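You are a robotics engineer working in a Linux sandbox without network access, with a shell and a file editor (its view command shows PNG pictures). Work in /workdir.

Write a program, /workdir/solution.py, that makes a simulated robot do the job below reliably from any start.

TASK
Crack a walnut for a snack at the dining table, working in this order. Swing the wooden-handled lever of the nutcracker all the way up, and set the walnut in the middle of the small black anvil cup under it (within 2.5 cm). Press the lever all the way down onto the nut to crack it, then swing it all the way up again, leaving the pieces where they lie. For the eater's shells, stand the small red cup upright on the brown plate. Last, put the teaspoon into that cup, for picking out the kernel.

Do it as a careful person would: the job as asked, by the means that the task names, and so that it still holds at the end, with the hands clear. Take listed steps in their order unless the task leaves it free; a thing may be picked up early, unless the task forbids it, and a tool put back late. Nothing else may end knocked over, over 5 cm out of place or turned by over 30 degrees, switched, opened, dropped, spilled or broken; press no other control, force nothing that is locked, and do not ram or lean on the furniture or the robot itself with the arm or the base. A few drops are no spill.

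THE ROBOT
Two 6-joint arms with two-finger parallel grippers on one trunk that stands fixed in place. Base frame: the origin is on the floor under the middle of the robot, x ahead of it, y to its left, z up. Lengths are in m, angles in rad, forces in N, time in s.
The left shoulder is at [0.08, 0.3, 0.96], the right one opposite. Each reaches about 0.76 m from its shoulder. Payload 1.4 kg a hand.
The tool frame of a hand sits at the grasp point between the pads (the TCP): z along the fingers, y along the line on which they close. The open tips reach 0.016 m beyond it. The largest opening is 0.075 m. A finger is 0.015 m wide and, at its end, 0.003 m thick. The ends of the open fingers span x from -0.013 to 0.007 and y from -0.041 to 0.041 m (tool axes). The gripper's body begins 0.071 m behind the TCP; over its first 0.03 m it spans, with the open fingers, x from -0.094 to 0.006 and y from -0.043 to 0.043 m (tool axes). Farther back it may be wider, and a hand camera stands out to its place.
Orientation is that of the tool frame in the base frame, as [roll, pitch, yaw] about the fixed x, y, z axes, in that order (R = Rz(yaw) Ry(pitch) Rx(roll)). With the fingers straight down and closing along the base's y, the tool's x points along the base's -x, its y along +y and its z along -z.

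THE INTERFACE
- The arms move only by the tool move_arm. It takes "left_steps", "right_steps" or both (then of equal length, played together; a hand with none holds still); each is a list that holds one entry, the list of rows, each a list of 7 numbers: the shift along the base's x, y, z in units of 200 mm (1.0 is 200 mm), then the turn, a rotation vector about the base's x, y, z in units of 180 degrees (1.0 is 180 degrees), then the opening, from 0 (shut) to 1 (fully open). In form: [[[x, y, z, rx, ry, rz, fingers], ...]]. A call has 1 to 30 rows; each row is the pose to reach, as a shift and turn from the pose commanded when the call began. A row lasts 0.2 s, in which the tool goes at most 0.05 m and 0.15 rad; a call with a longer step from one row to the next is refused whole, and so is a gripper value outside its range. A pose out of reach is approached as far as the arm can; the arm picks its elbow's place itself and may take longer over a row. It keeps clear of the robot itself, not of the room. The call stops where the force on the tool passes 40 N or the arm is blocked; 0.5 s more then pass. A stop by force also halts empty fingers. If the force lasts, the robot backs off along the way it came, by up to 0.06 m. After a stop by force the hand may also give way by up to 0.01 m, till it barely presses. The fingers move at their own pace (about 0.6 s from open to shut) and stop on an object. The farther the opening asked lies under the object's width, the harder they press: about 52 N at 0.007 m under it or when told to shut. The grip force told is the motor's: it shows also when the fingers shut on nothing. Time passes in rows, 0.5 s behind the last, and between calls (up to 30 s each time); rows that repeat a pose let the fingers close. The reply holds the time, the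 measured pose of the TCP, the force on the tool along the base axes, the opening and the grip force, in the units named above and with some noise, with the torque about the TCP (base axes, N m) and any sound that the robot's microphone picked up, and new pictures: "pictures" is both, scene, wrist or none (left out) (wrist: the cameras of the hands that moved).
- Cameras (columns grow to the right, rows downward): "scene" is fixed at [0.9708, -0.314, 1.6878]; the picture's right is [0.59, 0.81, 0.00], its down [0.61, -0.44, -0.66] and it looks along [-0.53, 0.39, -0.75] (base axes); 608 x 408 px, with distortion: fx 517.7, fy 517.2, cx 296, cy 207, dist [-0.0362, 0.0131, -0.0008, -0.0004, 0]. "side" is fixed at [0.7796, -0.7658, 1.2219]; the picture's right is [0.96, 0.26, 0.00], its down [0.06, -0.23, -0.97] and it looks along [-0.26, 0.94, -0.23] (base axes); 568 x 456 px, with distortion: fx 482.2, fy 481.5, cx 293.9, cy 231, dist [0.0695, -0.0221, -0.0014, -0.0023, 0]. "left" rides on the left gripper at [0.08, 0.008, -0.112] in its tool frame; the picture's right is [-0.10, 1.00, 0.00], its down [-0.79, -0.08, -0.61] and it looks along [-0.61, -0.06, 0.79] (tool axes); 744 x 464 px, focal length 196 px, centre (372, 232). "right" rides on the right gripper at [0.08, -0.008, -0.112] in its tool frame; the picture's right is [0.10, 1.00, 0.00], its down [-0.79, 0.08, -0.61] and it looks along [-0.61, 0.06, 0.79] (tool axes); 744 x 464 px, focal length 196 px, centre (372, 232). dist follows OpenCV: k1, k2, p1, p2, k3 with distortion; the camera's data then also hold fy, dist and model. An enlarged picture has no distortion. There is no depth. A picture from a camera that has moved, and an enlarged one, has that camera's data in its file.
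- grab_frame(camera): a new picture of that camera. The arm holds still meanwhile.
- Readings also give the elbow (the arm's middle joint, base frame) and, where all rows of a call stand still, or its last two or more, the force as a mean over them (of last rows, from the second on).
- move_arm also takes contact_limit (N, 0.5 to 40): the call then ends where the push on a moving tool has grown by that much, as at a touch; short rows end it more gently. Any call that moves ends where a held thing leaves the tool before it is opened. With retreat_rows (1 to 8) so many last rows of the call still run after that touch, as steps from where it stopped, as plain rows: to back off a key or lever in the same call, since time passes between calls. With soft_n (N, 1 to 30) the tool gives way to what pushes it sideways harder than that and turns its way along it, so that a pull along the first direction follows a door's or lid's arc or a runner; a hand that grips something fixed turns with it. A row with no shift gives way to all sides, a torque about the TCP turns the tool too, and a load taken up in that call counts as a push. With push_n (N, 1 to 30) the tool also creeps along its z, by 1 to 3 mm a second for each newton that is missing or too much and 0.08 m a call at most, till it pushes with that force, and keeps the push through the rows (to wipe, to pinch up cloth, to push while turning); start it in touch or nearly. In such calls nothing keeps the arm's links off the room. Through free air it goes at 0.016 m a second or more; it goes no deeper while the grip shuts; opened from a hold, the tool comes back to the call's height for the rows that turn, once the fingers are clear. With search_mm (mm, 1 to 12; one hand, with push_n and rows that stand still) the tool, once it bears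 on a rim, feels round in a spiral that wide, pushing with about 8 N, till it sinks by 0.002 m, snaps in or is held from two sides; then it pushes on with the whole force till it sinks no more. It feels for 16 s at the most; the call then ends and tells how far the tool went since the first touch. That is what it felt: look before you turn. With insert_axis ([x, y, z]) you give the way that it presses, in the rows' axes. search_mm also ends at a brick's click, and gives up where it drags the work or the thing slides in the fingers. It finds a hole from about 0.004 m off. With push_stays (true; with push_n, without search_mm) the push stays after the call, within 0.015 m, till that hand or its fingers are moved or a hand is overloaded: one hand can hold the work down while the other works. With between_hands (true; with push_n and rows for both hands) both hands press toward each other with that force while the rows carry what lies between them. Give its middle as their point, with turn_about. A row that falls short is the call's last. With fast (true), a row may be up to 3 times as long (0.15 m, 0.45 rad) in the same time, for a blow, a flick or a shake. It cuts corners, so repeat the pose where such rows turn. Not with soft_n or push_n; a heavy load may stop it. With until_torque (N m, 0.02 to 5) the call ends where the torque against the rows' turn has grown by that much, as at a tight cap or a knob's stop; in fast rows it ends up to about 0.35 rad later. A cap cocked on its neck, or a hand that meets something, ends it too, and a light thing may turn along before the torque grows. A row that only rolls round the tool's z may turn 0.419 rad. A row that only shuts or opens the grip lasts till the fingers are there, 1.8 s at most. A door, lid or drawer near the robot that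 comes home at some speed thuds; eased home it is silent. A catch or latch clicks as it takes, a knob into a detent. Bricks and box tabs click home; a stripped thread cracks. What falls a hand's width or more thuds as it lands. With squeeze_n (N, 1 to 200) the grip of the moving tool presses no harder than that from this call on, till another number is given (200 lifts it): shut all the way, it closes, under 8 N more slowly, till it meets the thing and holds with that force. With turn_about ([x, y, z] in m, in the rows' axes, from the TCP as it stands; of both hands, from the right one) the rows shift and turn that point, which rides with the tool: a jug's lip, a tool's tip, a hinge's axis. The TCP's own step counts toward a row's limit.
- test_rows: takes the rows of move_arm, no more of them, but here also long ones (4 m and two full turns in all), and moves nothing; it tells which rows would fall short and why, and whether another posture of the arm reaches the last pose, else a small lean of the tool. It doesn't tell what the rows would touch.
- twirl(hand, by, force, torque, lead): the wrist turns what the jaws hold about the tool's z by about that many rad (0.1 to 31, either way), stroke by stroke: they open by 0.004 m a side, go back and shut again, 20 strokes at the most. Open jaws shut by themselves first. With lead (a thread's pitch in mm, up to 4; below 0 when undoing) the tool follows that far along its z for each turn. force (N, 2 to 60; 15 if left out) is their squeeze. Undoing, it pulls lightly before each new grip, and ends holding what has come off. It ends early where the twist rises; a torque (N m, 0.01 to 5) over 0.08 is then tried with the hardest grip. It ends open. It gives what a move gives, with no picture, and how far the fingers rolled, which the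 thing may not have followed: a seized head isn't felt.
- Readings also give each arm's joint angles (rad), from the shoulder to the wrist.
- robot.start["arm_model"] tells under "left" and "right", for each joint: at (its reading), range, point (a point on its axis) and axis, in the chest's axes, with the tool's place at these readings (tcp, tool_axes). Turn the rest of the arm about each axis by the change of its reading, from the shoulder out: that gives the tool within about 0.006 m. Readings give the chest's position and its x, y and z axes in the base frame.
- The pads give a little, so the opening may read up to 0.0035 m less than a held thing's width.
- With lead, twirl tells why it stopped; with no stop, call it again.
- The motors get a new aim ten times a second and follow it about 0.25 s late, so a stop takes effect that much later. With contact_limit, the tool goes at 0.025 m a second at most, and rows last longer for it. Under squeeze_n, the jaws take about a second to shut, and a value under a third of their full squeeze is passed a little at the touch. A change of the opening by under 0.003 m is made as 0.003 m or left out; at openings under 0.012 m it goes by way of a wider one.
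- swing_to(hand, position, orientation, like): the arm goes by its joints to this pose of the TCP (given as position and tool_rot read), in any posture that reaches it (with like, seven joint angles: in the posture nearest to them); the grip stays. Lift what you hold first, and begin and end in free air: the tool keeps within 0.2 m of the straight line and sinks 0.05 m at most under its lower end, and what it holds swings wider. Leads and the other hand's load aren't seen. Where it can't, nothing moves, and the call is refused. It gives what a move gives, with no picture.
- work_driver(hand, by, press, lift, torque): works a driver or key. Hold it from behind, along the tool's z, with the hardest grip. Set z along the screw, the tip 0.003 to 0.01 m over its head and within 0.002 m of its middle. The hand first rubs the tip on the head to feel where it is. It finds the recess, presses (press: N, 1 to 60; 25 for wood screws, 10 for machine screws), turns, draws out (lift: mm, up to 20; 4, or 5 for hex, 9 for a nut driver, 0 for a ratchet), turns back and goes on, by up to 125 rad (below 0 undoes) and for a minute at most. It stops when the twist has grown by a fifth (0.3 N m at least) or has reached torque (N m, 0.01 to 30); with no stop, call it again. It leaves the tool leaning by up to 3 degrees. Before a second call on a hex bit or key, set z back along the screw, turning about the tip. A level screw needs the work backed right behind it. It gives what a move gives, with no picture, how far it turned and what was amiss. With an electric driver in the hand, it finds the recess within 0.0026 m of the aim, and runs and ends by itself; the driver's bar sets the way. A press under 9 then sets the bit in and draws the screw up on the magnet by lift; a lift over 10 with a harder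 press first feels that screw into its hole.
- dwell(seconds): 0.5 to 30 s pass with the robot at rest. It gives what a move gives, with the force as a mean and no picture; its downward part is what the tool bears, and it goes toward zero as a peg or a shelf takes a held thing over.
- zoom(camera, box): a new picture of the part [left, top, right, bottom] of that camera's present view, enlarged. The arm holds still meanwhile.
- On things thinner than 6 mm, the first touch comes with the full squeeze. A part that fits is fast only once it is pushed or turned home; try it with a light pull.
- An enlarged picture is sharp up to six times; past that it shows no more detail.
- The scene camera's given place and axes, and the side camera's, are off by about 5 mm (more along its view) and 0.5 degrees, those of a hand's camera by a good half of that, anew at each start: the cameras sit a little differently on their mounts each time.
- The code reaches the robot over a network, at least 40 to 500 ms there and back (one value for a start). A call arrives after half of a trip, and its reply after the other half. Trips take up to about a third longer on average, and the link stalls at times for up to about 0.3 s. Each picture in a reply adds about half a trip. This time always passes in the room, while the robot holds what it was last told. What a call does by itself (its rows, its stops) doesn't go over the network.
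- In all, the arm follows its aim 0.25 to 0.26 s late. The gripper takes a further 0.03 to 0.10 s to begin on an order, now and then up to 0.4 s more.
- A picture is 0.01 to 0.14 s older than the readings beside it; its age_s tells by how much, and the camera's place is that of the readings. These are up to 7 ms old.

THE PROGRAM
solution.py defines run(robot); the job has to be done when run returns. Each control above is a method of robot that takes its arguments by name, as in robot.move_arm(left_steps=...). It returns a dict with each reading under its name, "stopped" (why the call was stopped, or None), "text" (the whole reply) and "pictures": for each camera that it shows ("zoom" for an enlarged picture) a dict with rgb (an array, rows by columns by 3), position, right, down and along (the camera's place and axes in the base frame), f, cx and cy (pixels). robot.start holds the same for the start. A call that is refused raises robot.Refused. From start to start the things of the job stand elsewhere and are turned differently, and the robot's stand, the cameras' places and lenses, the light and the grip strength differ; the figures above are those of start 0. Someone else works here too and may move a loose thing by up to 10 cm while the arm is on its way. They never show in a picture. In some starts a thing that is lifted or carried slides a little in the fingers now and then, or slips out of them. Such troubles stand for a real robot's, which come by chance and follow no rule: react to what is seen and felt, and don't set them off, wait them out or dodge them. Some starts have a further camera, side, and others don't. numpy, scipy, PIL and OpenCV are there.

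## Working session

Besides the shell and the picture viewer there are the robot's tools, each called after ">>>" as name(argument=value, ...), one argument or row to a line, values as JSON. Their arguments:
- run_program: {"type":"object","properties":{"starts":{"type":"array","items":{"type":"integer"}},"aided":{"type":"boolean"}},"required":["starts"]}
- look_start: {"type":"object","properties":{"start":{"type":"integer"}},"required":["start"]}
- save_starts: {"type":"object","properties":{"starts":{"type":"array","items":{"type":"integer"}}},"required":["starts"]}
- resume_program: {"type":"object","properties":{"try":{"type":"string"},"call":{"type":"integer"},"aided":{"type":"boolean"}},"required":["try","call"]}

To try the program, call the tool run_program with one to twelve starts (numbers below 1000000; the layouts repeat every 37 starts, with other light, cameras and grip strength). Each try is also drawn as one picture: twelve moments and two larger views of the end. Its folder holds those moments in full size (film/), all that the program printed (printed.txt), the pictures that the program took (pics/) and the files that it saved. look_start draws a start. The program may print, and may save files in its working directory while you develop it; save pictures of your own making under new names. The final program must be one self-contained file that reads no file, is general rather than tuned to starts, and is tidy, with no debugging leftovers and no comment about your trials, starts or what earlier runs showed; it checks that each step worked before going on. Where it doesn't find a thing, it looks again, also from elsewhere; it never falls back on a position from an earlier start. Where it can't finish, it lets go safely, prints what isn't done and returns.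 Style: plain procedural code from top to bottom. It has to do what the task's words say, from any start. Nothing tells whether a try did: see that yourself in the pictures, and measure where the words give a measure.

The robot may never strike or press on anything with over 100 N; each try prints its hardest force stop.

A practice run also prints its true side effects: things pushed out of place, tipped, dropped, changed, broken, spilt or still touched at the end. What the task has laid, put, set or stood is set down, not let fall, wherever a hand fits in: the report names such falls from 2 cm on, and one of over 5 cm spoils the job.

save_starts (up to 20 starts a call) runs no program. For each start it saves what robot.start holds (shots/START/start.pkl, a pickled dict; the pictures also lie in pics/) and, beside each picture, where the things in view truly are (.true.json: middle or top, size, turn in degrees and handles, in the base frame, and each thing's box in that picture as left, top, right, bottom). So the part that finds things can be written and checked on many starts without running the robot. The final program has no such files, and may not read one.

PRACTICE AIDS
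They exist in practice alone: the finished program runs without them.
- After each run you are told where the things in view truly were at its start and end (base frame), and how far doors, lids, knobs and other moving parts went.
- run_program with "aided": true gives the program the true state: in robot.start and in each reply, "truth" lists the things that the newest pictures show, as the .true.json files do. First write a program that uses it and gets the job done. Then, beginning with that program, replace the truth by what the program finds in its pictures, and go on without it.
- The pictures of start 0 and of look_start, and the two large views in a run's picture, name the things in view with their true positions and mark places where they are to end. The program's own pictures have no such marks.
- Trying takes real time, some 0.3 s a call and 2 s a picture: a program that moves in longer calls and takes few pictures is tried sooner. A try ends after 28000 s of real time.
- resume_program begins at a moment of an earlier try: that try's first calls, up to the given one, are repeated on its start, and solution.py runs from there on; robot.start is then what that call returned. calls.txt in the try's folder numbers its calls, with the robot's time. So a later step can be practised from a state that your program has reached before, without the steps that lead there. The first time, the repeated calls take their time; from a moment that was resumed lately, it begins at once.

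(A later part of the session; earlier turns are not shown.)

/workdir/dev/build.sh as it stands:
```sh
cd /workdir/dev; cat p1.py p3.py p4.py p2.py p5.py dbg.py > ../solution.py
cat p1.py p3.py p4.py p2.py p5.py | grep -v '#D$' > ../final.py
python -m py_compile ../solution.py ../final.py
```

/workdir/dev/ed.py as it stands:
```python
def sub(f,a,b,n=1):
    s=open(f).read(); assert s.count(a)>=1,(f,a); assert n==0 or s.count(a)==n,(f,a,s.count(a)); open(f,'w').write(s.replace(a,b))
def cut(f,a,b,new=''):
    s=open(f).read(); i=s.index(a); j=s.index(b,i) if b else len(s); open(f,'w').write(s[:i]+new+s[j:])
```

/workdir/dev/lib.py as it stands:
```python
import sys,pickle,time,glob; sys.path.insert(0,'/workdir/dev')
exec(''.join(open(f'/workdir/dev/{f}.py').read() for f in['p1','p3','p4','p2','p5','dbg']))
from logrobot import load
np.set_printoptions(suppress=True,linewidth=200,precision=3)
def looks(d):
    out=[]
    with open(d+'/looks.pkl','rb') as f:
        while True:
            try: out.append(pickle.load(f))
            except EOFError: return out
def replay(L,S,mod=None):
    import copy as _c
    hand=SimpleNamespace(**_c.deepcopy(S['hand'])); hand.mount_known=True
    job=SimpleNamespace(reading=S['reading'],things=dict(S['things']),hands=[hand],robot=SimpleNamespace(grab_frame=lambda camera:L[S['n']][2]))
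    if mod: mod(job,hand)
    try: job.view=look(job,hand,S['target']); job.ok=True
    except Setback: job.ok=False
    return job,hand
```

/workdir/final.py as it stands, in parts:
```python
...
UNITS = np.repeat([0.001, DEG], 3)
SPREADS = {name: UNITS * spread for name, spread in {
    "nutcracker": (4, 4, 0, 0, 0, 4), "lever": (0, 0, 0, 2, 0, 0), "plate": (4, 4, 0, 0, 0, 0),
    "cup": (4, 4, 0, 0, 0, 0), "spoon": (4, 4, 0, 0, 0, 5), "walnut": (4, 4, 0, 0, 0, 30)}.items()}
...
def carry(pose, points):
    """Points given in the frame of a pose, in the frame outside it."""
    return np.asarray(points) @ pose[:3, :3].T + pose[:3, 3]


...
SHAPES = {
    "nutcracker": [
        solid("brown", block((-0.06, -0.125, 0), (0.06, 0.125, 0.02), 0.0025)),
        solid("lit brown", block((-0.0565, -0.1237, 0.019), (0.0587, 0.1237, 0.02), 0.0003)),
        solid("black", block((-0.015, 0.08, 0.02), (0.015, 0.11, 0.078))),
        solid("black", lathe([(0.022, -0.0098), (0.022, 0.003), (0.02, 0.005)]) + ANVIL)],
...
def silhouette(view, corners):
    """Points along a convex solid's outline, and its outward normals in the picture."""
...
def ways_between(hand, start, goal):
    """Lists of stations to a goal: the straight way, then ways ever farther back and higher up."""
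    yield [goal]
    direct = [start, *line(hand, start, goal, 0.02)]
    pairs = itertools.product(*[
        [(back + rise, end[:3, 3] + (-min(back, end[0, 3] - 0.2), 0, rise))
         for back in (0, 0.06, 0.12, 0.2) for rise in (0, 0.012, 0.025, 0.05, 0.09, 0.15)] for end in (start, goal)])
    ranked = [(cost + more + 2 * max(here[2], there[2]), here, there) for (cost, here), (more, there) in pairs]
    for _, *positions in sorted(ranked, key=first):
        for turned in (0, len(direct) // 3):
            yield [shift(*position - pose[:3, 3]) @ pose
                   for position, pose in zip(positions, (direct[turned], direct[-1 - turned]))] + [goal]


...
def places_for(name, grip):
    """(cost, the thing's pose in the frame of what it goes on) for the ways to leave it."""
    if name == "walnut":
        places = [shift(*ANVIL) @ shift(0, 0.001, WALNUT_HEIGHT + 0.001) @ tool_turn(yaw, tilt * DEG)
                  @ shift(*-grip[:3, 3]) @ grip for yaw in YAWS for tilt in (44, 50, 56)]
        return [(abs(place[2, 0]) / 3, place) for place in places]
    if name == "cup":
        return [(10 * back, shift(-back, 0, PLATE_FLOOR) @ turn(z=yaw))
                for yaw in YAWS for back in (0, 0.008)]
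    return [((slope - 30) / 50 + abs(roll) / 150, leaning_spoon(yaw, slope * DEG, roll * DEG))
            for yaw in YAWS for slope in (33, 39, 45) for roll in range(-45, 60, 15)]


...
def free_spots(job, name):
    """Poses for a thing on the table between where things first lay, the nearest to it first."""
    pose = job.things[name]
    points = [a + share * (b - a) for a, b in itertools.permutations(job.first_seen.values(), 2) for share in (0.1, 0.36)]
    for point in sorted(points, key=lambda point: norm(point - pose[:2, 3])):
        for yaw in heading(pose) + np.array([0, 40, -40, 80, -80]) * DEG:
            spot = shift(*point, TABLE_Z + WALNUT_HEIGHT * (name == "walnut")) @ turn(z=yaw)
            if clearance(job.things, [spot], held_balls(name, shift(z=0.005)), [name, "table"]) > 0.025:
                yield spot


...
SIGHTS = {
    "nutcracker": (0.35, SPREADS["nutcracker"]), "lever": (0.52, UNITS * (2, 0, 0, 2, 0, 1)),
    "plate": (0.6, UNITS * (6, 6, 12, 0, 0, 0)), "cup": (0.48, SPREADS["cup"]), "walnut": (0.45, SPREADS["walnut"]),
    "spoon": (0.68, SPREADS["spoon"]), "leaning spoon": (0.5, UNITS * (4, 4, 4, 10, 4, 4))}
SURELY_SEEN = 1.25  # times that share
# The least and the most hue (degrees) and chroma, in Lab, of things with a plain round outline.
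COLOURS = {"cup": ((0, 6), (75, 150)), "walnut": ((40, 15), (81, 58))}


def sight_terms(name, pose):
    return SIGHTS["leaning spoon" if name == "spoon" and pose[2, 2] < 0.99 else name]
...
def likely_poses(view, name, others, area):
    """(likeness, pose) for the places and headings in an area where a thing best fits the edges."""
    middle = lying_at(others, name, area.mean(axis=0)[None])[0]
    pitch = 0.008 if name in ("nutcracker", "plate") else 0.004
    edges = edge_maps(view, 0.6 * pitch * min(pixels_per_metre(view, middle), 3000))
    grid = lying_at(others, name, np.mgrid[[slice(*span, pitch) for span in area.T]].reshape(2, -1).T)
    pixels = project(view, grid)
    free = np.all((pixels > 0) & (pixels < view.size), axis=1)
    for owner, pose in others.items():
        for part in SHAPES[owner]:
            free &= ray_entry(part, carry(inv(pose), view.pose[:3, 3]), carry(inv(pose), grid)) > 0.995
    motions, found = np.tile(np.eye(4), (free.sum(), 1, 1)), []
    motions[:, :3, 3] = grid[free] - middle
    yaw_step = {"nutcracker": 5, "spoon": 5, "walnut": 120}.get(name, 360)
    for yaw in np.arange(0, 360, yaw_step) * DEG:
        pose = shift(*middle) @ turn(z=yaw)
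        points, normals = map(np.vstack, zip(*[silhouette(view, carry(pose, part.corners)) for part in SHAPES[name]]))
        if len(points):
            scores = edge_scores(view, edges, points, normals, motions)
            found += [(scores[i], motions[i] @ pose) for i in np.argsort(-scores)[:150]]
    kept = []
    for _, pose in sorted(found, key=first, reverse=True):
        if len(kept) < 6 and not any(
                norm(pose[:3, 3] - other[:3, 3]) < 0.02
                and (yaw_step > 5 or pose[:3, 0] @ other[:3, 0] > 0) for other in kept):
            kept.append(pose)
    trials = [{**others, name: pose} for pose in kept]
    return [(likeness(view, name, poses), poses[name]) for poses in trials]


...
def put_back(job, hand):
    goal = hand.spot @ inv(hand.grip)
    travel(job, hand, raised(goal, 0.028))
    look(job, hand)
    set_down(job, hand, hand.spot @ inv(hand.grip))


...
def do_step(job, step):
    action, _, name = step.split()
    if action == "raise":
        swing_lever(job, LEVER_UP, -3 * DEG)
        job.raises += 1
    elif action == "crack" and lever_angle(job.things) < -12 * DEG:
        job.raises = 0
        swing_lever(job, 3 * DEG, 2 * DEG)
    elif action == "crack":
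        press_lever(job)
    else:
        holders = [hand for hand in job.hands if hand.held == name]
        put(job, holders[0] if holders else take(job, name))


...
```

```bash
cd /workdir && cat dev/sim.py; ls shots | wc -l; grep -h "Setback" runs/0{27,28,29,30,31}_*/printed.txt | sed 's/row [0-9]*/row N/' | sort | uniq -c | sort -rn
```

```text
from lib import *
import lib,json
def truth(s):
    T={}
    for f in glob.glob(f'/workdir/shots/{s}/pics/*.true.json'):
        for t in json.load(open(f))['things']: T.setdefault(t['name'],t)
    return T
notes=[]
def mydbg(*a,**k):
    if a[0]=='travel' and (a[-1]<-3): notes.append('%s:%s %.0f'%(cur[0],lib._fmt(a[2]),a[-1]))
    if a[0]=='grip': notes.append('%s %s %.2f'%(a[1][:3],(a[2] or '-')[0],a[3]))
    if a[0]=='stopover': notes.append('STOPOVER %s %s'%(a[2],lib._fmt(a[3:])))
    if a[0]=='=====': cur[0]=a[1]
cur=['']
lib.dbg=mydbg
def setpose(job,hand,p):
    job.reading[hand.name+'_position']=p[:3,3]; job.reading[hand.name+'_tool_rot']=Rotation.from_matrix(p[:3,:3]).as_euler('xyz')
def fsend(job,hand,aims,**o):
    for a,b in zip([hand.aim]+aims,aims):
        d=difference(a,b)
        if norm(d[:3])>.05 or norm(d[3:])>.15: notes.append('LONG %s %.3f %.3f'%(cur[0],norm(d[:3]),norm(d[3:])))
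    if hand.held: top[hand.held]=max([top.get(hand.held,0)]+[corners_of(hand.held,nudged(a,hand.error)@hand.grip)[:,2].min()-TABLE_Z for a in aims])
    hand.aim=aims[-1]; setpose(job,hand,aims[-1])
    job.reading[hand.name+'_gripper_width']=hand.opening or {'walnut':.032,'cup':.01,'spoon':.005,'lever':.021}[cur[0].split()[-1]]
def flook(job,hand,target=None): hand.error=hand.true_error
lib.send=fsend; lib.look=flook
def fpress(job,hand,f,*a,**k): pass
lib.press_down=fpress
for s in range(int(sys.argv[1]),37,int(sys.argv[2])):
    rng=np.random.default_rng(s+int(sys.argv[3])); st=pickle.load(open(f'/workdir/shots/{s}/start.pkl','rb'))
    job=new_job(SimpleNamespace(start=st,dwell=lambda seconds:job.reading)); job.things=truth_things(truth(s)); notes.clear(); top={}; t0=time.time()
    for h in job.hands: h.true_error=rng.normal(size=6)*np.repeat([.008,2.3*DEG],3)
    job.first_seen={n:p[:2,3].copy() for n,p in job.things.items() if n!='lever'}
    if len(sys.argv)>4:
        for n in ('walnut','cup','spoon'):
            for _ in range(50):
                a=rng.uniform(0,7); p=shift(*rng.uniform(.05,.1)*np.array([np.cos(a),np.sin(a),0]))@job.things[n]
                if p[0,3]>job.things['nutcracker'][0,3]-.17 and clearance(job.things,[raised(p,.003)],np.column_stack([np.vstack([corners_of(n,np.eye(4))*k for k in(1,.6,.3)]),np.zeros(3*len(corners_of(n,p)))]),[n,'table'])>.012: job.things[n]=p; break
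    for step in ['raise the lever','place the walnut','crack the lever','crack the lever','raise the lever','place the cup','place the spoon']:
      for k in range(3):
        try: park(job); do_step(job,step); park(job); break
        except Setback as e:
            if k==2: notes.append('FAIL %s: %s %s'%(step,e,job.things[step.split()[-1]][:2,3]))
            for h in job.hands: h.held=None; h.aim=shift(0.2, 0.4 * h.side, 0.97) @ tool_turn(35 * DEG * h.side, 0); setpose(job,h,h.aim)
    notes[:]=[n for n in dict.fromkeys(notes) if not (n[3]==' ' and float(n[6:])<1.2)]
    if not notes: continue
    print(s,'%.0fs'%(time.time()-t0),[round(v*1e3) for v in top.values()],'|'.join(n for n in notes if not (n[3]==' ' and float(n[6:])<.9)),flush=True)
40
     24 Setback: no hand can take the spoon to its place
     21 Setback: the nutcracker is nowhere to be seen
     19 Setback: the spoon is not where it was seen before
      9 Setback: stopped in row N (right hand): the held thing left the tool; the commanded pose is now the measured one
      6 Setback: the spoon is nowhere to be seen
      6 Setback: the cup is not where it was seen before
      6 Setback: no hand can take the cup to its place
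      4 Setback: the spoon cannot be brought to its place in this grip
      3 Setback: stopped in row N (right hand): the force on the tool passed its limit at 40 N (the readings are from after the stop); the commanded pose is now the measured one
      2 Setback: the spoon slipped out
      2 Setback: the fingers missed the spoon
      2 Setback: the cup cannot be brought to its place in this grip
      2 Setback: stopped in row N (left hand): the held thing left the tool; the commanded pose is now the measured one
      1 Setback: the walnut is not where it was seen before
      1 Setback: the right hand met something on its way
      1 Setback: the plate is not where it was seen before
      1 Setback: the lever is not where it was seen before
      1 Setback: the left hand met something on its way
```

```bash
cd /workdir && for f in runs/0{27,28,29,30,31}_*/printed.txt; do n=$(grep -c Setback $f); if [ $n -gt 0 ]; then echo "$(dirname $f | cut -d/ -f2): $(grep Setback $f | sed 's/Setback: //; s/; the commanded.*//; s/stopped in row [0-9]* //' | cut -c1-50 | uniq -c | tr -s ' ' | tr '\n' '|')"; fi; done
```

```text
027_start42:  13 no hand can take the spoon to its place|
027_start43:  1 the lever is not where it was seen before| 1 the cup is not where it was seen before| 6 the spoon is not where it was seen before| 1 the fingers missed the spoon| 3 the spoon is not where it was seen before|
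027_start44:  15 the nutcracker is nowhere to be seen|
027_start46:  3 (right hand): the force on the tool passed its lim|
027_start47:  1 (right hand): the held thing left the tool|
027_start49:  1 (right hand): the held thing left the tool| 1 the spoon is not where it was seen before|
027_start50:  1 the cup is not where it was seen before| 11 no hand can take the spoon to its place|
028_start42:  1 (right hand): the held thing left the tool| 1 the spoon cannot be brought to its place in this g|
028_start44:  1 (left hand): the held thing left the tool|
028_start53:  2 (right hand): the held thing left the tool| 1 the cup is not where it was seen before|
028_start55:  1 the right hand met something on its way| 1 (right hand): the held thing left the tool|
028_start58:  1 (right hand): the held thing left the tool|
028_start59:  1 the spoon is not where it was seen before| 1 the spoon slipped out|
028_start60:  1 (right hand): the held thing left the tool|
029_start66:  1 the cup is not where it was seen before|
029_start72:  6 the nutcracker is nowhere to be seen|
029_start73:  1 the spoon is not where it was seen before|
030_start53:  1 the plate is not where it was seen before| 1 the left hand met something on its way| 1 the cup cannot be brought to its place in this gri| 6 no hand can take the cup to its place|
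030_start72:  1 the cup is not where it was seen before|
030_start75:  1 the walnut is not where it was seen before|
030_start77:  1 the cup is not where it was seen before|
030_start79:  1 the spoon cannot be brought to its place in this g| 1 the spoon slipped out| 1 the fingers missed the spoon| 1 (left hand): the held thing left the tool| 6 the spoon is nowhere to be seen|
030_start82:  6 the spoon is not where it was seen before|
031_start53:  1 the spoon is not where it was seen before| 1 the spoon cannot be brought to its place in this g|
031_start79:  1 the spoon cannot be brought to its place in this g|
031_start86:  1 (right hand): the held thing left the tool|
031_start91:  1 the cup cannot be brought to its place in this gri|
```

```bash
cd /workdir/dev && cat > e1.py <<'EOF'
from ed import *
sub('p5.py','''    action, _, name = step.split()
''','''    action, _, name = step.split()
    for hand in job.hands:
        if hand.held not in (None, name):
            put_back(job, hand)
''')
sub('p4.py','for back in (0, 0.008)]','for back in (0, 0.008, 0.013)]')
sub('p3.py','''        [(back + rise, end[:3, 3] + (-min(back, end[0, 3] - 0.2), 0, rise))
         for back in (0, 0.06, 0.12, 0.2) for rise in (0, 0.012, 0.025, 0.05, 0.09, 0.15)] for end in (start, goal)])
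''','''        [(back + rise, end[:3, 3] + (-min(back, end[0, 3] - 0.2), 0, rise))
         for back in (0, 0.06, 0.12, 0.2) for rise in (0, 0.012, 0.025, 0.05, 0.09, 0.15)]
        for end in (start, goal)])
''')
sub('p4.py','''    points = [a + share * (b - a) for a, b in itertools.permutations(job.first_seen.values(), 2) for share in (0.1, 0.36)]
''','''    points = [a + share * (b - a)
              for a, b in itertools.permutations(job.first_seen.values(), 2) for share in (0.1, 0.36)]
''')
sub('p2.py','''    "nutcracker": (0.35, SPREADS["nutcracker"]), "lever": (0.52, UNITS * (2, 0, 0, 2, 0, 1)),
    "plate": (0.6, UNITS * (6, 6, 12, 0, 0, 0)), "cup": (0.48, SPREADS["cup"]), "walnut": (0.45, SPREADS["walnut"]),
    "spoon": (0.68, SPREADS["spoon"]), "leaning spoon": (0.5, UNITS * (4, 4, 4, 10, 4, 4))}
''','''    "nutcracker": (0.35, SPREADS["nutcracker"]),
    "lever": (0.52, UNITS * (2, 0, 0, 2, 0, 1)),
    "plate": (0.6, UNITS * (6, 6, 12, 0, 0, 0)),
    "cup": (0.48, SPREADS["cup"]),
    "walnut": (0.45, SPREADS["walnut"]),
    "spoon": (0.68, SPREADS["spoon"]),
    "leaning spoon": (0.5, UNITS * (4, 4, 4, 10, 4, 4)),
}
''')
sub('p2.py','''        points, normals = map(np.vstack, zip(*[silhouette(view, carry(pose, part.corners)) for part in SHAPES[name]]))
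''','''        outlines = [silhouette(view, carry(pose, part.corners)) for part in SHAPES[name]]
        points, normals = map(np.vstack, zip(*outlines))
''')
EOF
python e1.py && cd .. && sh dev/build.sh && cat > dev/unused.py <<'EOF'
import ast,sys,collections
src=open('/workdir/final.py').read(); t=ast.parse(src)
loads=collections.Counter(n.id for n in ast.walk(t) if isinstance(n,ast.Name) and isinstance(n.ctx,ast.Load))
for n in t.body:
    names=[]
    if isinstance(n,(ast.FunctionDef,ast.ClassDef)): names=[n.name]
    elif isinstance(n,ast.Assign): names=[x.id for tg in n.targets for x in ast.walk(tg) if isinstance(x,ast.Name)]
    elif isinstance(n,(ast.Import,ast.ImportFrom)): names=[a.asname or a.name for a in n.names]
    for k in names:
        if not loads[k]: print('unused global',k)
    if isinstance(n,ast.FunctionDef):
        L={x.id for x in ast.walk(n) if isinstance(x,ast.Name) and isinstance(x.ctx,ast.Load)}
        S={x.id for x in ast.walk(n) if isinstance(x,ast.Name) and isinstance(x.ctx,ast.Store)}|{a.arg for a in n.args.args}
        for k in S-L-{'_'}: print('unused local',n.name,k)
EOF
python dev/unused.py; awk 'length>112 {print FNR": "length}' final.py; grep -n "dbg\|truth\|start0\|open(" final.py; cp final.py solution.py
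```

```text
569: 114
825: 113
858: 114
936: 114
943: 113
```

>>> run_program(
  starts=[93,94,95,96,97,98,99,100,101,102,103,104],
  aided=false,
)

```text
start 93: the program ran to its end; ended at 480 s after 208 calls; force stops 1, the hardest at 41 N; side effects: none; picture: runs/032_start93/film.png
truly, at the start (base frame, m): nutcracker lever middle [0.6, -0.14, 0.803], turned to 10.0 degrees (shut -75.0, open 10.0); walnut middle [0.485, -0.032, 0.775], turned -88.0 degrees; nutcracker anvil top [0.6, -0.018, 0.79], turned 90.0 degrees; custard cup middle [0.475, 0.228, 0.783], turned -159.0 degrees; nut dish middle [0.65, 0.19, 0.772], turned 90.0 degrees; teaspoon middle [0.452, 0.071, 0.762], turned 87.0 degrees; beeswax candle middle [0.7, 0.37, 0.797], turned 90.0 degrees; lever nutcracker middle [0.6, -0.065, 0.799], turned 0.0 degrees; beeswax candle middle [0.77, 0.43, 0.797], turned 90.0 degrees
truly, at the end (base frame, m): nutcracker lever middle [0.612, -0.021, 1.001], turned to -74.9 degrees (shut -75.0, open 10.0); walnut middle [-20.251, 42.145, -99.985], turned -84.0 degrees; nutcracker anvil top [0.613, -0.024, 0.79], turned 99.0 degrees; custard cup middle [0.652, 0.189, 0.788], turned -170.0 degrees; nut dish middle [0.65, 0.19, 0.772], turned 90.0 degrees; teaspoon middle [0.679, 0.182, 0.804], turned 161.0 degrees
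truly, parts that move: nutcracker lever turns from -75 (shut) to 10 (open) degrees: 10 at the start, -75 to 10 on the way, -74.9 at the end
Setback: stopped in row 11 (right hand): the held thing left the tool; the commanded pose is now the measured one
The job is done.

start 94: the program ran to its end; ended at 488 s after 219 calls; force stops 1, the hardest at 42 N; side effects: none; picture: runs/032_start94/film.png
truly, at the start (base frame, m): nutcracker lever middle [0.6, -0.14, 0.803], turned to 10.0 degrees (shut -75.0, open 10.0); walnut middle [0.439, -0.105, 0.775], turned 148.0 degrees; nutcracker anvil top [0.6, -0.018, 0.79], turned 90.0 degrees; custard cup middle [0.454, 0.298, 0.783], turned -40.0 degrees; nut dish middle [0.708, 0.189, 0.772], turned 5.0 degrees; teaspoon middle [0.451, 0.022, 0.762], turned -91.0 degrees; beeswax candle middle [0.7, 0.37, 0.797], turned 90.0 degrees; lever nutcracker middle [0.6, -0.065, 0.799], turned 0.0 degrees; beeswax candle middle [0.77, 0.43, 0.797], turned 90.0 degrees
truly, at the end (base frame, m): nutcracker lever middle [0.609, -0.019, 1.001], turned to -75.0 degrees (shut -75.0, open 10.0); walnut middle [-20.254, 42.149, -99.985], turned -145.0 degrees; nutcracker anvil top [0.61, -0.021, 0.79], turned 97.0 degrees; custard cup middle [0.7, 0.193, 0.788], turned -84.0 degrees; nut dish middle [0.708, 0.189, 0.772], turned 5.0 degrees; teaspoon middle [0.695, 0.22, 0.803], turned -79.0 degrees
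truly, parts that move: nutcracker lever turns from -75 (shut) to 10 (open) degrees: 10 at the start, -75 to 10 on the way, -75 at the end
Setback: the spoon is not where it was seen before
The job is done.

start 95: the program ran to its end; ended at 380 s after 198 calls; force stops 1, the hardest at 42 N; side effects: none; picture: runs/032_start95/film.png
truly, at the start (base frame, m): nutcracker lever middle [0.6, -0.14, 0.803], turned to 10.0 degrees (shut -75.0, open 10.0); walnut middle [0.421, -0.119, 0.775], turned -69.0 degrees; nutcracker anvil top [0.6, -0.018, 0.79], turned 90.0 degrees; custard cup middle [0.454, 0.214, 0.783], turned -38.0 degrees; nut dish middle [0.645, 0.219, 0.772], turned -4.0 degrees; teaspoon middle [0.473, 0.062, 0.762], turned 122.0 degrees; beeswax candle middle [0.7, 0.37, 0.797], turned 90.0 degrees; lever nutcracker middle [0.6, -0.065, 0.799], turned 0.0 degrees; beeswax candle middle [0.77, 0.43, 0.797], turned 90.0 degrees
truly, at the end (base frame, m): nutcracker lever middle [0.607, -0.017, 1.001], turned to -75.0 degrees (shut -75.0, open 10.0); walnut middle [-20.253, 42.146, -99.985], turned -99.0 degrees; nutcracker anvil top [0.607, -0.02, 0.79], turned 95.0 degrees; custard cup middle [0.651, 0.217, 0.788], turned -12.0 degrees; nut dish middle [0.645, 0.219, 0.772], turned -4.0 degrees; teaspoon middle [0.678, 0.216, 0.803], turned 176.0 degrees
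truly, parts that move: nutcracker lever turns from -75 (shut) to 10 (open) degrees: 10 at the start, -75 to 10 on the way, -75 at the end
The job is done.

start 96: the program ran to its end; ended at 416 s after 196 calls; force stops 1, the hardest at 43 N; side effects: none; picture: runs/032_start96/film.png
truly, at the start (base frame, m): nutcracker lever middle [0.55, -0.14, 0.803], turned to 10.0 degrees (shut -75.0, open 10.0); walnut middle [0.418, -0.206, 0.775], turned -1.0 degrees; nutcracker anvil top [0.55, -0.018, 0.79], turned 90.0 degrees; custard cup middle [0.4, 0.244, 0.783], turned -56.0 degrees; nut dish middle [0.6, 0.19, 0.772], turned 90.0 degrees; teaspoon middle [0.405, 0.08, 0.762], turned 153.0 degrees; beeswax candle middle [0.65, 0.37, 0.797], turned 90.0 degrees; lever nutcracker middle [0.55, -0.065, 0.799], turned 0.0 degrees; beeswax candle middle [0.72, 0.43, 0.797], turned 90.0 degrees
truly, at the end (base frame, m): nutcracker lever middle [0.553, -0.017, 1.001], turned to -75.0 degrees (shut -75.0, open 10.0); walnut middle [-20.298, 42.146, -99.985], turned 99.0 degrees; nutcracker anvil top [0.553, -0.02, 0.79], turned 92.0 degrees; custard cup middle [0.602, 0.19, 0.788], turned -40.0 degrees; nut dish middle [0.6, 0.19, 0.772], turned 90.0 degrees; teaspoon middle [0.629, 0.182, 0.804], turned 165.0 degrees
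truly, parts that move: nutcracker lever turns from -75 (shut) to 10 (open) degrees: 10 at the start, -75 to 10 on the way, -75 at the end
The job is done.

start 97: the program ran to its end; ended at 375 s after 206 calls; force stops 1, the hardest at 41 N; side effects: none; picture: runs/032_start97/film.png
truly, at the start (base frame, m): nutcracker lever middle [0.6, -0.14, 0.803], turned to 10.0 degrees (shut -75.0, open 10.0); walnut middle [0.495, -0.206, 0.775], turned -131.0 degrees; nutcracker anvil top [0.6, -0.018, 0.79], turned 90.0 degrees; custard cup middle [0.45, 0.253, 0.783], turned 112.0 degrees; nut dish middle [0.658, 0.214, 0.772], turned 99.0 degrees; teaspoon middle [0.437, 0.063, 0.762], turned -119.0 degrees; beeswax candle middle [0.7, 0.37, 0.797], turned 90.0 degrees; lever nutcracker middle [0.6, -0.065, 0.799], turned 0.0 degrees; beeswax candle middle [0.77, 0.43, 0.797], turned 90.0 degrees
truly, at the end (base frame, m): nutcracker lever middle [0.603, -0.017, 1.001], turned to -75.0 degrees (shut -75.0, open 10.0); walnut middle [-20.253, 42.153, -99.985], turned -114.0 degrees; nutcracker anvil top [0.603, -0.02, 0.79], turned 92.0 degrees; custard cup middle [0.66, 0.213, 0.788], turned 114.0 degrees; nut dish middle [0.658, 0.214, 0.772], turned 99.0 degrees; teaspoon middle [0.687, 0.214, 0.804], turned 178.0 degrees
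truly, parts that move: nutcracker lever turns from -75 (shut) to 10 (open) degrees: 10 at the start, -75 to 10 on the way, -75 at the end
The job is done.

start 98: the program ran to its end; ended at 346 s after 199 calls; force stops 1, the hardest at 44 N; side effects: none; picture: runs/032_start98/film.png
truly, at the start (base frame, m): nutcracker lever middle [0.6, -0.14, 0.803], turned to 10.0 degrees (shut -75.0, open 10.0); walnut middle [0.464, -0.186, 0.775], turned 55.0 degrees; nutcracker anvil top [0.6, -0.018, 0.79], turned 90.0 degrees; custard cup middle [0.465, 0.262, 0.783], turned 38.0 degrees; nut dish middle [0.641, 0.195, 0.772], turned 179.0 degrees; teaspoon middle [0.47, 0.081, 0.762], turned 112.0 degrees; beeswax candle middle [0.7, 0.37, 0.797], turned 90.0 degrees; lever nutcracker middle [0.6, -0.065, 0.799], turned 0.0 degrees; beeswax candle middle [0.77, 0.43, 0.797], turned 90.0 degrees
truly, at the end (base frame, m): nutcracker lever middle [0.614, -0.021, 1.001], turned to -75.0 degrees (shut -75.0, open 10.0); walnut middle [-20.25, 42.146, -99.985], turned 69.0 degrees; nutcracker anvil top [0.614, -0.023, 0.79], turned 100.0 degrees; custard cup middle [0.642, 0.193, 0.788], turned 29.0 degrees; nut dish middle [0.641, 0.195, 0.772], turned 180.0 degrees; teaspoon middle [0.668, 0.187, 0.803], turned 166.0 degrees
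truly, parts that move: nutcracker lever turns from -75 (shut) to 10 (open) degrees: 10 at the start, -75 to 10 on the way, -75 at the end
The job is done.

start 99: the program ran to its end; ended at 449 s after 252 calls; force stops 1, the hardest at 43 N; side effects: none; picture: runs/032_start99/film.png
truly, at the start (base frame, m): nutcracker lever middle [0.55, -0.09, 0.803], turned to 10.0 degrees (shut -75.0, open 10.0); walnut middle [0.455, -0.081, 0.775], turned 125.0 degrees; nutcracker anvil top [0.55, 0.032, 0.79], turned 90.0 degrees; custard cup middle [0.399, 0.327, 0.783], turned -121.0 degrees; nut dish middle [0.634, 0.252, 0.772], turned 111.0 degrees; teaspoon middle [0.394, 0.129, 0.762], turned 48.0 degrees; beeswax candle middle [0.65, 0.42, 0.797], turned 90.0 degrees; lever nutcracker middle [0.55, -0.015, 0.799], turned 0.0 degrees; beeswax candle middle [0.72, 0.48, 0.797], turned 90.0 degrees
truly, at the end (base frame, m): nutcracker lever middle [0.553, 0.033, 1.001], turned to -75.0 degrees (shut -75.0, open 10.0); walnut middle [-20.304, 42.197, -99.985], turned -124.0 degrees; nutcracker anvil top [0.553, 0.031, 0.79], turned 93.0 degrees; custard cup middle [0.634, 0.251, 0.788], turned -160.0 degrees; nut dish middle [0.634, 0.252, 0.772], turned 111.0 degrees; teaspoon middle [0.662, 0.254, 0.804], turned -178.0 degrees
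truly, parts that move: nutcracker lever turns from -75 (shut) to 10 (open) degrees: 10 at the start, -75 to 10 on the way, -75 at the end
Setback: the walnut is not where it was seen before
Setback: the walnut is not where it was seen before
Setback: the walnut is not where it was seen before
The job is done.

start 100: the program ran to its end; ended at 385 s after 212 calls; force stops 1, the hardest at 43 N; side effects: none; picture: runs/032_start100/film.png
truly, at the start (base frame, m): nutcracker lever middle [0.6, -0.09, 0.803], turned to 10.0 degrees (shut -75.0, open 10.0); walnut middle [0.478, -0.039, 0.775], turned -107.0 degrees; nutcracker anvil top [0.6, 0.032, 0.79], turned 90.0 degrees; custard cup middle [0.488, 0.374, 0.783], turned 135.0 degrees; nut dish middle [0.69, 0.25, 0.772], turned 3.0 degrees; teaspoon middle [0.483, 0.076, 0.762], turned -74.0 degrees; beeswax candle middle [0.7, 0.42, 0.797], turned 90.0 degrees; lever nutcracker middle [0.6, -0.015, 0.799], turned 0.0 degrees; beeswax candle middle [0.77, 0.48, 0.797], turned 90.0 degrees
truly, at the end (base frame, m): nutcracker lever middle [0.602, 0.034, 1.001], turned to -75.0 degrees (shut -75.0, open 10.0); walnut middle [-20.253, 42.196, -99.985], turned -107.0 degrees; nutcracker anvil top [0.602, 0.032, 0.79], turned 91.0 degrees; custard cup middle [0.694, 0.25, 0.788], turned 129.0 degrees; nut dish middle [0.69, 0.25, 0.772], turned 3.0 degrees; teaspoon middle [0.695, 0.283, 0.806], turned -90.0 degrees
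truly, parts that move: nutcracker lever turns from -75 (shut) to 10 (open) degrees: 10 at the start, -75 to 10 on the way, -75 at the end
The job is done.

start 101: the program ran to its end; ended at 370 s after 204 calls; force stops 1, the hardest at 42 N; side effects: none; picture: runs/032_start101/film.png
truly, at the start (base frame, m): nutcracker lever middle [0.6, -0.14, 0.803], turned to 10.0 degrees (shut -75.0, open 10.0); walnut middle [0.443, -0.132, 0.775], turned 11.0 degrees; nutcracker anvil top [0.6, -0.018, 0.79], turned 90.0 degrees; custard cup middle [0.444, 0.306, 0.783], turned -20.0 degrees; nut dish middle [0.635, 0.192, 0.772], turned -87.0 degrees; teaspoon middle [0.454, -0.044, 0.762], turned 156.0 degrees; beeswax candle middle [0.7, 0.37, 0.797], turned 90.0 degrees; lever nutcracker middle [0.6, -0.065, 0.799], turned 0.0 degrees; beeswax candle middle [0.77, 0.43, 0.797], turned 90.0 degrees
truly, at the end (base frame, m): nutcracker lever middle [0.604, -0.017, 1.001], turned to -75.0 degrees (shut -75.0, open 10.0); walnut middle [-20.25, 42.146, -99.985], turned 60.0 degrees; nutcracker anvil top [0.604, -0.02, 0.79], turned 93.0 degrees; custard cup middle [0.629, 0.192, 0.788], turned -70.0 degrees; nut dish middle [0.635, 0.192, 0.772], turned -87.0 degrees; teaspoon middle [0.655, 0.182, 0.804], turned 162.0 degrees; wooden spoon middle [-0.135, 0.7, 0.918], turned 90.0 degrees
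truly, parts that move: nutcracker lever turns from -75 (shut) to 10 (open) degrees: 10 at the start, -75 to 10 on the way, -75 at the end
The job is done.

start 102: the program ran to its end; ended at 441 s after 207 calls; force stops 1, the hardest at 43 N; side effects: none; picture: runs/032_start102/film.png
truly, at the start (base frame, m): nutcracker lever middle [0.6, -0.09, 0.803], turned to 10.0 degrees (shut -75.0, open 10.0); walnut middle [0.492, -0.035, 0.775], turned -79.0 degrees; nutcracker anvil top [0.6, 0.032, 0.79], turned 90.0 degrees; custard cup middle [0.51, 0.308, 0.783], turned -125.0 degrees; nut dish middle [0.698, 0.272, 0.772], turned 5.0 degrees; teaspoon middle [0.445, 0.081, 0.762], turned -113.0 degrees; beeswax candle middle [0.7, 0.42, 0.797], turned 90.0 degrees; lever nutcracker middle [0.6, -0.015, 0.799], turned 0.0 degrees; beeswax candle middle [0.77, 0.48, 0.797], turned 90.0 degrees
truly, at the end (base frame, m): nutcracker lever middle [0.606, 0.032, 1.001], turned to -75.0 degrees (shut -75.0, open 10.0); walnut middle [-20.253, 42.196, -99.985], turned -110.0 degrees; nutcracker anvil top [0.606, 0.029, 0.79], turned 95.0 degrees; custard cup middle [0.699, 0.27, 0.788], turned -108.0 degrees; nut dish middle [0.698, 0.272, 0.772], turned 6.0 degrees; teaspoon middle [0.724, 0.264, 0.803], turned 165.0 degrees
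truly, parts that move: nutcracker lever turns from -75 (shut) to 10 (open) degrees: 10 at the start, -75 to 10 on the way, -75 at the end
The job is done.

start 103: the program ran to its end; ended at 414 s after 209 calls; force stops 1, the hardest at 43 N; side effects: none; picture: runs/032_start103/film.png
truly, at the start (base frame, m): nutcracker lever middle [0.6, -0.14, 0.803], turned to 10.0 degrees (shut -75.0, open 10.0); walnut middle [0.463, -0.179, 0.775], turned -30.0 degrees; nutcracker anvil top [0.6, -0.018, 0.79], turned 90.0 degrees; custard cup middle [0.509, 0.277, 0.783], turned 153.0 degrees; nut dish middle [0.698, 0.184, 0.772], turned 0.0 degrees; teaspoon middle [0.473, 0.04, 0.762], turned -94.0 degrees; beeswax candle middle [0.7, 0.37, 0.797], turned 90.0 degrees; lever nutcracker middle [0.6, -0.065, 0.799], turned 0.0 degrees; beeswax candle middle [0.77, 0.43, 0.797], turned 90.0 degrees
truly, at the end (base frame, m): nutcracker lever middle [0.61, -0.02, 1.001], turned to -75.0 degrees (shut -75.0, open 10.0); walnut middle [-20.249, 42.145, -99.985], turned 75.0 degrees; nutcracker anvil top [0.61, -0.023, 0.79], turned 97.0 degrees; custard cup middle [0.683, 0.181, 0.788], turned 131.0 degrees; nut dish middle [0.698, 0.184, 0.772], turned 0.0 degrees; teaspoon middle [0.664, 0.158, 0.804], turned 47.0 degrees
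truly, parts that move: nutcracker lever turns from -75 (shut) to 10 (open) degrees: 10 at the start, -75 to 10 on the way, -75 at the end
Setback: the spoon is not where it was seen before
The job is done.

start 104: the program ran to its end; ended at 358 s after 201 calls; force stops 1, the hardest at 47 N; side effects: none; picture: runs/032_start104/film.png
truly, at the start (base frame, m): nutcracker lever middle [0.6, -0.14, 0.803], turned to 10.0 degrees (shut -75.0, open 10.0); walnut middle [0.436, -0.121, 0.775], turned 5.0 degrees; nutcracker anvil top [0.6, -0.018, 0.79], turned 90.0 degrees; custard cup middle [0.457, 0.323, 0.783], turned -16.0 degrees; nut dish middle [0.65, 0.19, 0.772], turned 90.0 degrees; teaspoon middle [0.474, 0.151, 0.762], turned 82.0 degrees; beeswax candle middle [0.7, 0.37, 0.797], turned 90.0 degrees; lever nutcracker middle [0.6, -0.065, 0.799], turned 0.0 degrees; beeswax candle middle [0.77, 0.43, 0.797], turned 90.0 degrees
truly, at the end (base frame, m): nutcracker lever middle [0.6, -0.015, 1.001], turned to -75.0 degrees (shut -75.0, open 10.0); walnut middle [-20.25, 42.145, -99.985], turned 68.0 degrees; nutcracker anvil top [0.6, -0.018, 0.79], turned 90.0 degrees; custard cup middle [0.644, 0.187, 0.788], turned -73.0 degrees; nut dish middle [0.65, 0.19, 0.772], turned 90.0 degrees; teaspoon middle [0.674, 0.183, 0.805], turned 165.0 degrees; wooden spoon middle [-0.135, 0.7, 0.918], turned 90.0 degrees
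truly, parts that move: nutcracker lever turns from -75 (shut) to 10 (open) degrees: 10 at the start, -75 to 10 on the way, -75 at the end
The job is done.
```

View /workdir/runs/032_start99/film.png

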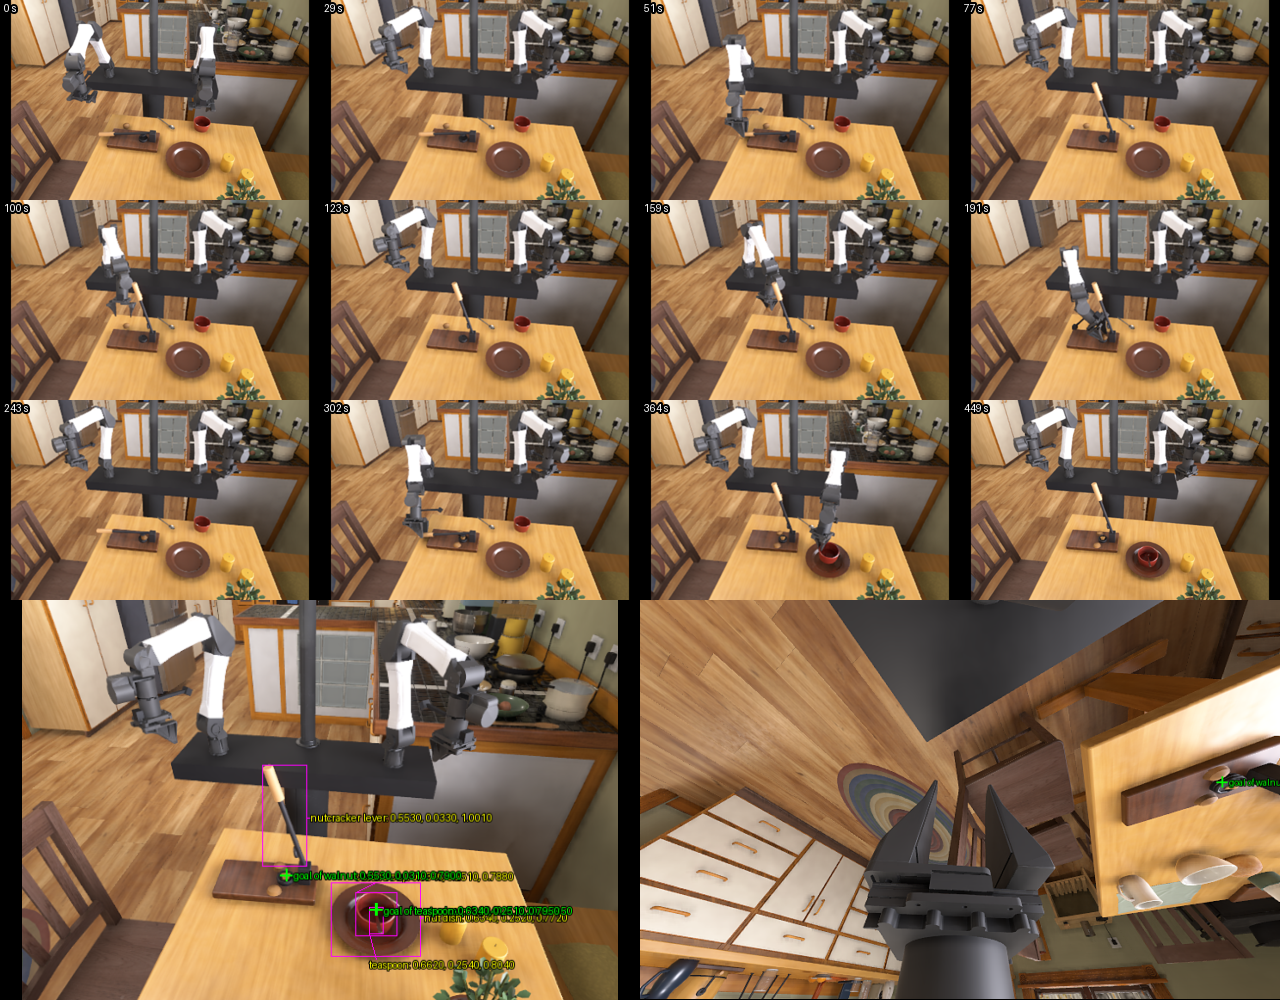

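```bash
cd /workdir && ls runs/032_start99 runs/032_start99/pics | head -30; cut -c1-110 runs/032_start99/calls.txt | sed -n 30,110p
```

```text
runs/032_start99:
calls.txt
film
film.png
pics
printed.txt
solution.py

runs/032_start99/pics:
000_left.json
000_left.png
000_right.json
000_right.png
000_scene.json
000_scene.png
000_side.json
000_side.png
003_zoom.json
003_zoom.png
005_zoom.json
005_zoom.png
006_zoom.json
006_zoom.png
007_zoom.json
007_zoom.png
009_zoom.json
009_zoom.png
010_zoom.json
010_zoom.png
011_zoom.json
30 46.2 s move_arm
31 47.6 s move_arm
32 48.6 s move_arm
33 51.4 s move_arm
34 58.0 s move_arm
35 61.5 s move_arm
36 63.0 s move_arm
37 65.2 s move_arm
38 71.8 s move_arm
39 72.6 s move_arm
40 72.8 s zoom
41 73.5 s zoom
42 75.9 s zoom
43 76.7 s zoom
44 77.3 s zoom
45 78.0 s zoom
46 83.1 s move_arm
47 83.2 s grab_frame
48 89.2 s move_arm
49 89.3 s zoom
50 90.1 s zoom
51 92.5 s zoom
52 93.3 s zoom
53 94.0 s zoom
54 94.8 s zoom
55 100.3 s move_arm
56 100.5 s grab_frame
57 106.2 s move_arm
58 106.3 s zoom
59 107.0 s zoom
60 109.6 s zoom
61 110.4 s zoom
62 111.2 s zoom
63 111.9 s zoom
64 117.3 s move_arm
65 117.4 s grab_frame
66 123.4 s move_arm
67 123.5 s zoom
68 124.3 s zoom
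69 127.0 s zoom
70 127.8 s zoom
71 128.5 s zoom
72 129.3 s zoom
73 130.1 s zoom
74 131.1 s zoom
75 136.1 s move_arm
76 136.2 s grab_frame
77 142.1 s move_arm
78 142.3 s grab_frame
79 144.9 s move_arm
80 145.9 s move_arm
81 147.2 s move_arm
82 148.2 s move_arm
83 149.2 s move_arm
84 150.2 s move_arm
85 153.2 s move_arm
86 154.4 s move_arm
87 154.5 s grab_frame
88 159.4 s move_arm
89 159.5 s grab_frame
90 165.1 s move_arm
91 165.2 s grab_frame
92 169.7 s move_arm
93 169.8 s grab_frame
94 174.3 s move_arm
95 174.4 s grab_frame
96 177.7 s move_arm
97 178.0 s grab_frame
98 180.8 s move_arm
99 181.8 s move_arm
100 182.8 s move_arm
101 183.8 s move_arm
102 184.6 s move_arm
103 185.7 s move_arm
104 186.7 s move_arm
105 187.7 s move_arm
106 188.7 s move_arm
107 189.9 s move_arm
108 191.3 s move_arm
109 193.7 s move_arm
110 198.8 s move_arm
```

```bash
cd /workdir && ls runs/032_start99/pics/*right.png | head -20; cat dev/mont.py; cat dev/lib.py
```

```text
runs/032_start99/pics/000_right.png
runs/032_start99/pics/031_right.png
runs/032_start99/pics/033_right.png
runs/032_start99/pics/059_right.png
runs/032_start99/pics/071_right.png
runs/032_start99/pics/082_right.png
runs/032_start99/pics/095_right.png
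runs/032_start99/pics/098_right.png
runs/032_start99/pics/108_right.png
runs/032_start99/pics/111_right.png
runs/032_start99/pics/113_right.png
runs/032_start99/pics/116_right.png
runs/032_start99/pics/118_right.png
runs/032_start99/pics/120_right.png
runs/032_start99/pics/145_right.png
runs/032_start99/pics/148_right.png
runs/032_start99/pics/167_right.png
runs/032_start99/pics/170_right.png
runs/032_start99/pics/184_right.png
runs/032_start99/pics/193_right.png
import sys,cv2,numpy as np
def mont(files,out,cols=3,scale=1.0,label=True):
    ims=[]
    for f in files:
        im=cv2.imread(f) if isinstance(f,str) else f.copy()
        if im is None: continue
        if scale!=1: im=cv2.resize(im,None,fx=scale,fy=scale,interpolation=cv2.INTER_AREA if scale<1 else cv2.INTER_CUBIC)
        if label and isinstance(f,str): cv2.putText(im,f[-40:],(3,14),0,0.45,(0,255,255),1)
        ims.append(im)
    h=max(i.shape[0] for i in ims);w=max(i.shape[1] for i in ims)
    rows=(len(ims)+cols-1)//cols
    M=np.zeros((rows*h,cols*w,3),np.uint8)
    for k,i in enumerate(ims):
        M[k//cols*h:k//cols*h+i.shape[0],k%cols*w:k%cols*w+i.shape[1]]=i
    cv2.imwrite(out,M)
if __name__=='__main__':
    mont(sys.argv[4:],sys.argv[1],int(sys.argv[2]),float(sys.argv[3]))
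import sys,pickle,time,glob; sys.path.insert(0,'/workdir/dev')
exec(''.join(open(f'/workdir/dev/{f}.py').read() for f in['p1','p3','p4','p2','p5','dbg']))
from logrobot import load
np.set_printoptions(suppress=True,linewidth=200,precision=3)
def looks(d):
    out=[]
    with open(d+'/looks.pkl','rb') as f:
        while True:
            try: out.append(pickle.load(f))
            except EOFError: return out
def replay(L,S,mod=None):
    import copy as _c
    hand=SimpleNamespace(**_c.deepcopy(S['hand'])); hand.mount_known=True
    job=SimpleNamespace(reading=S['reading'],things=dict(S['things']),hands=[hand],robot=SimpleNamespace(grab_frame=lambda camera:L[S['n']][2]))
    if mod: mod(job,hand)
    try: job.view=look(job,hand,S['target']); job.ok=True
    except Setback: job.ok=False
    return job,hand
```

```bash
cd /workdir && P=runs/032_start99/pics; python dev/mont.py /tmp/m.png 2 1 $P/059_right.png $P/095_right.png $P/057_zoom.png $P/093_zoom.png; ls $P | sed -n 95,175p | grep png | tr '\n' ' '
```

```text
079_zoom.png 082_right.png 085_zoom.png 086_zoom.png 087_zoom.png 088_zoom.png 089_zoom.png 090_zoom.png 091_zoom.png 093_zoom.png 095_right.png 098_right.png 108_right.png 111_right.png 113_right.png 116_right.png 118_right.png 120_right.png 136_zoom.png 137_zoom.png 138_zoom.png 140_zoom.png 141_zoom.png 142_zoom.png 145_right.png 148_right.png 160_zoom.png 162_zoom.png 163_zoom.png 164_zoom.png 165_zoom.png 167_right.png 170_right.png 184_right.png 186_zoom.png 187_zoom.png 188_zoom.png 190_zoom.png 191_zoom.png 193_right.png [ WARN:0@0.033] global loadsave.cpp:275 findDecoder imread_('runs/032_start99/pics/057_zoom.png'): can't open/read file: check file path/integrity
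```

View /tmp/m.png

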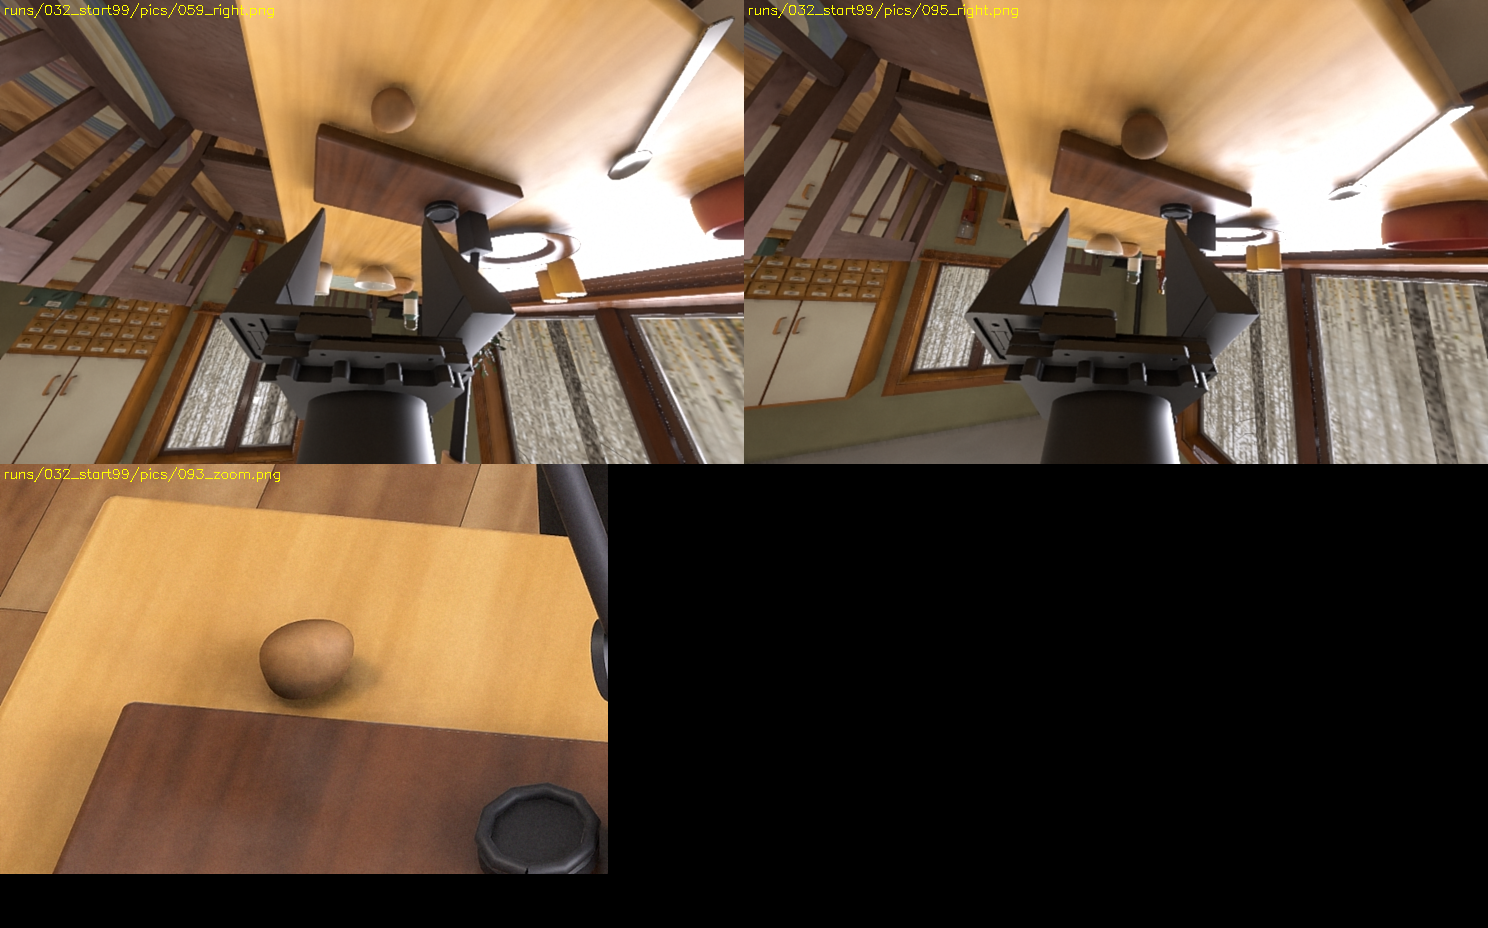

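```bash
cd /workdir && cp final.py dev/final_v1.py && sh dev/build.sh
```

```text
(no output)
```

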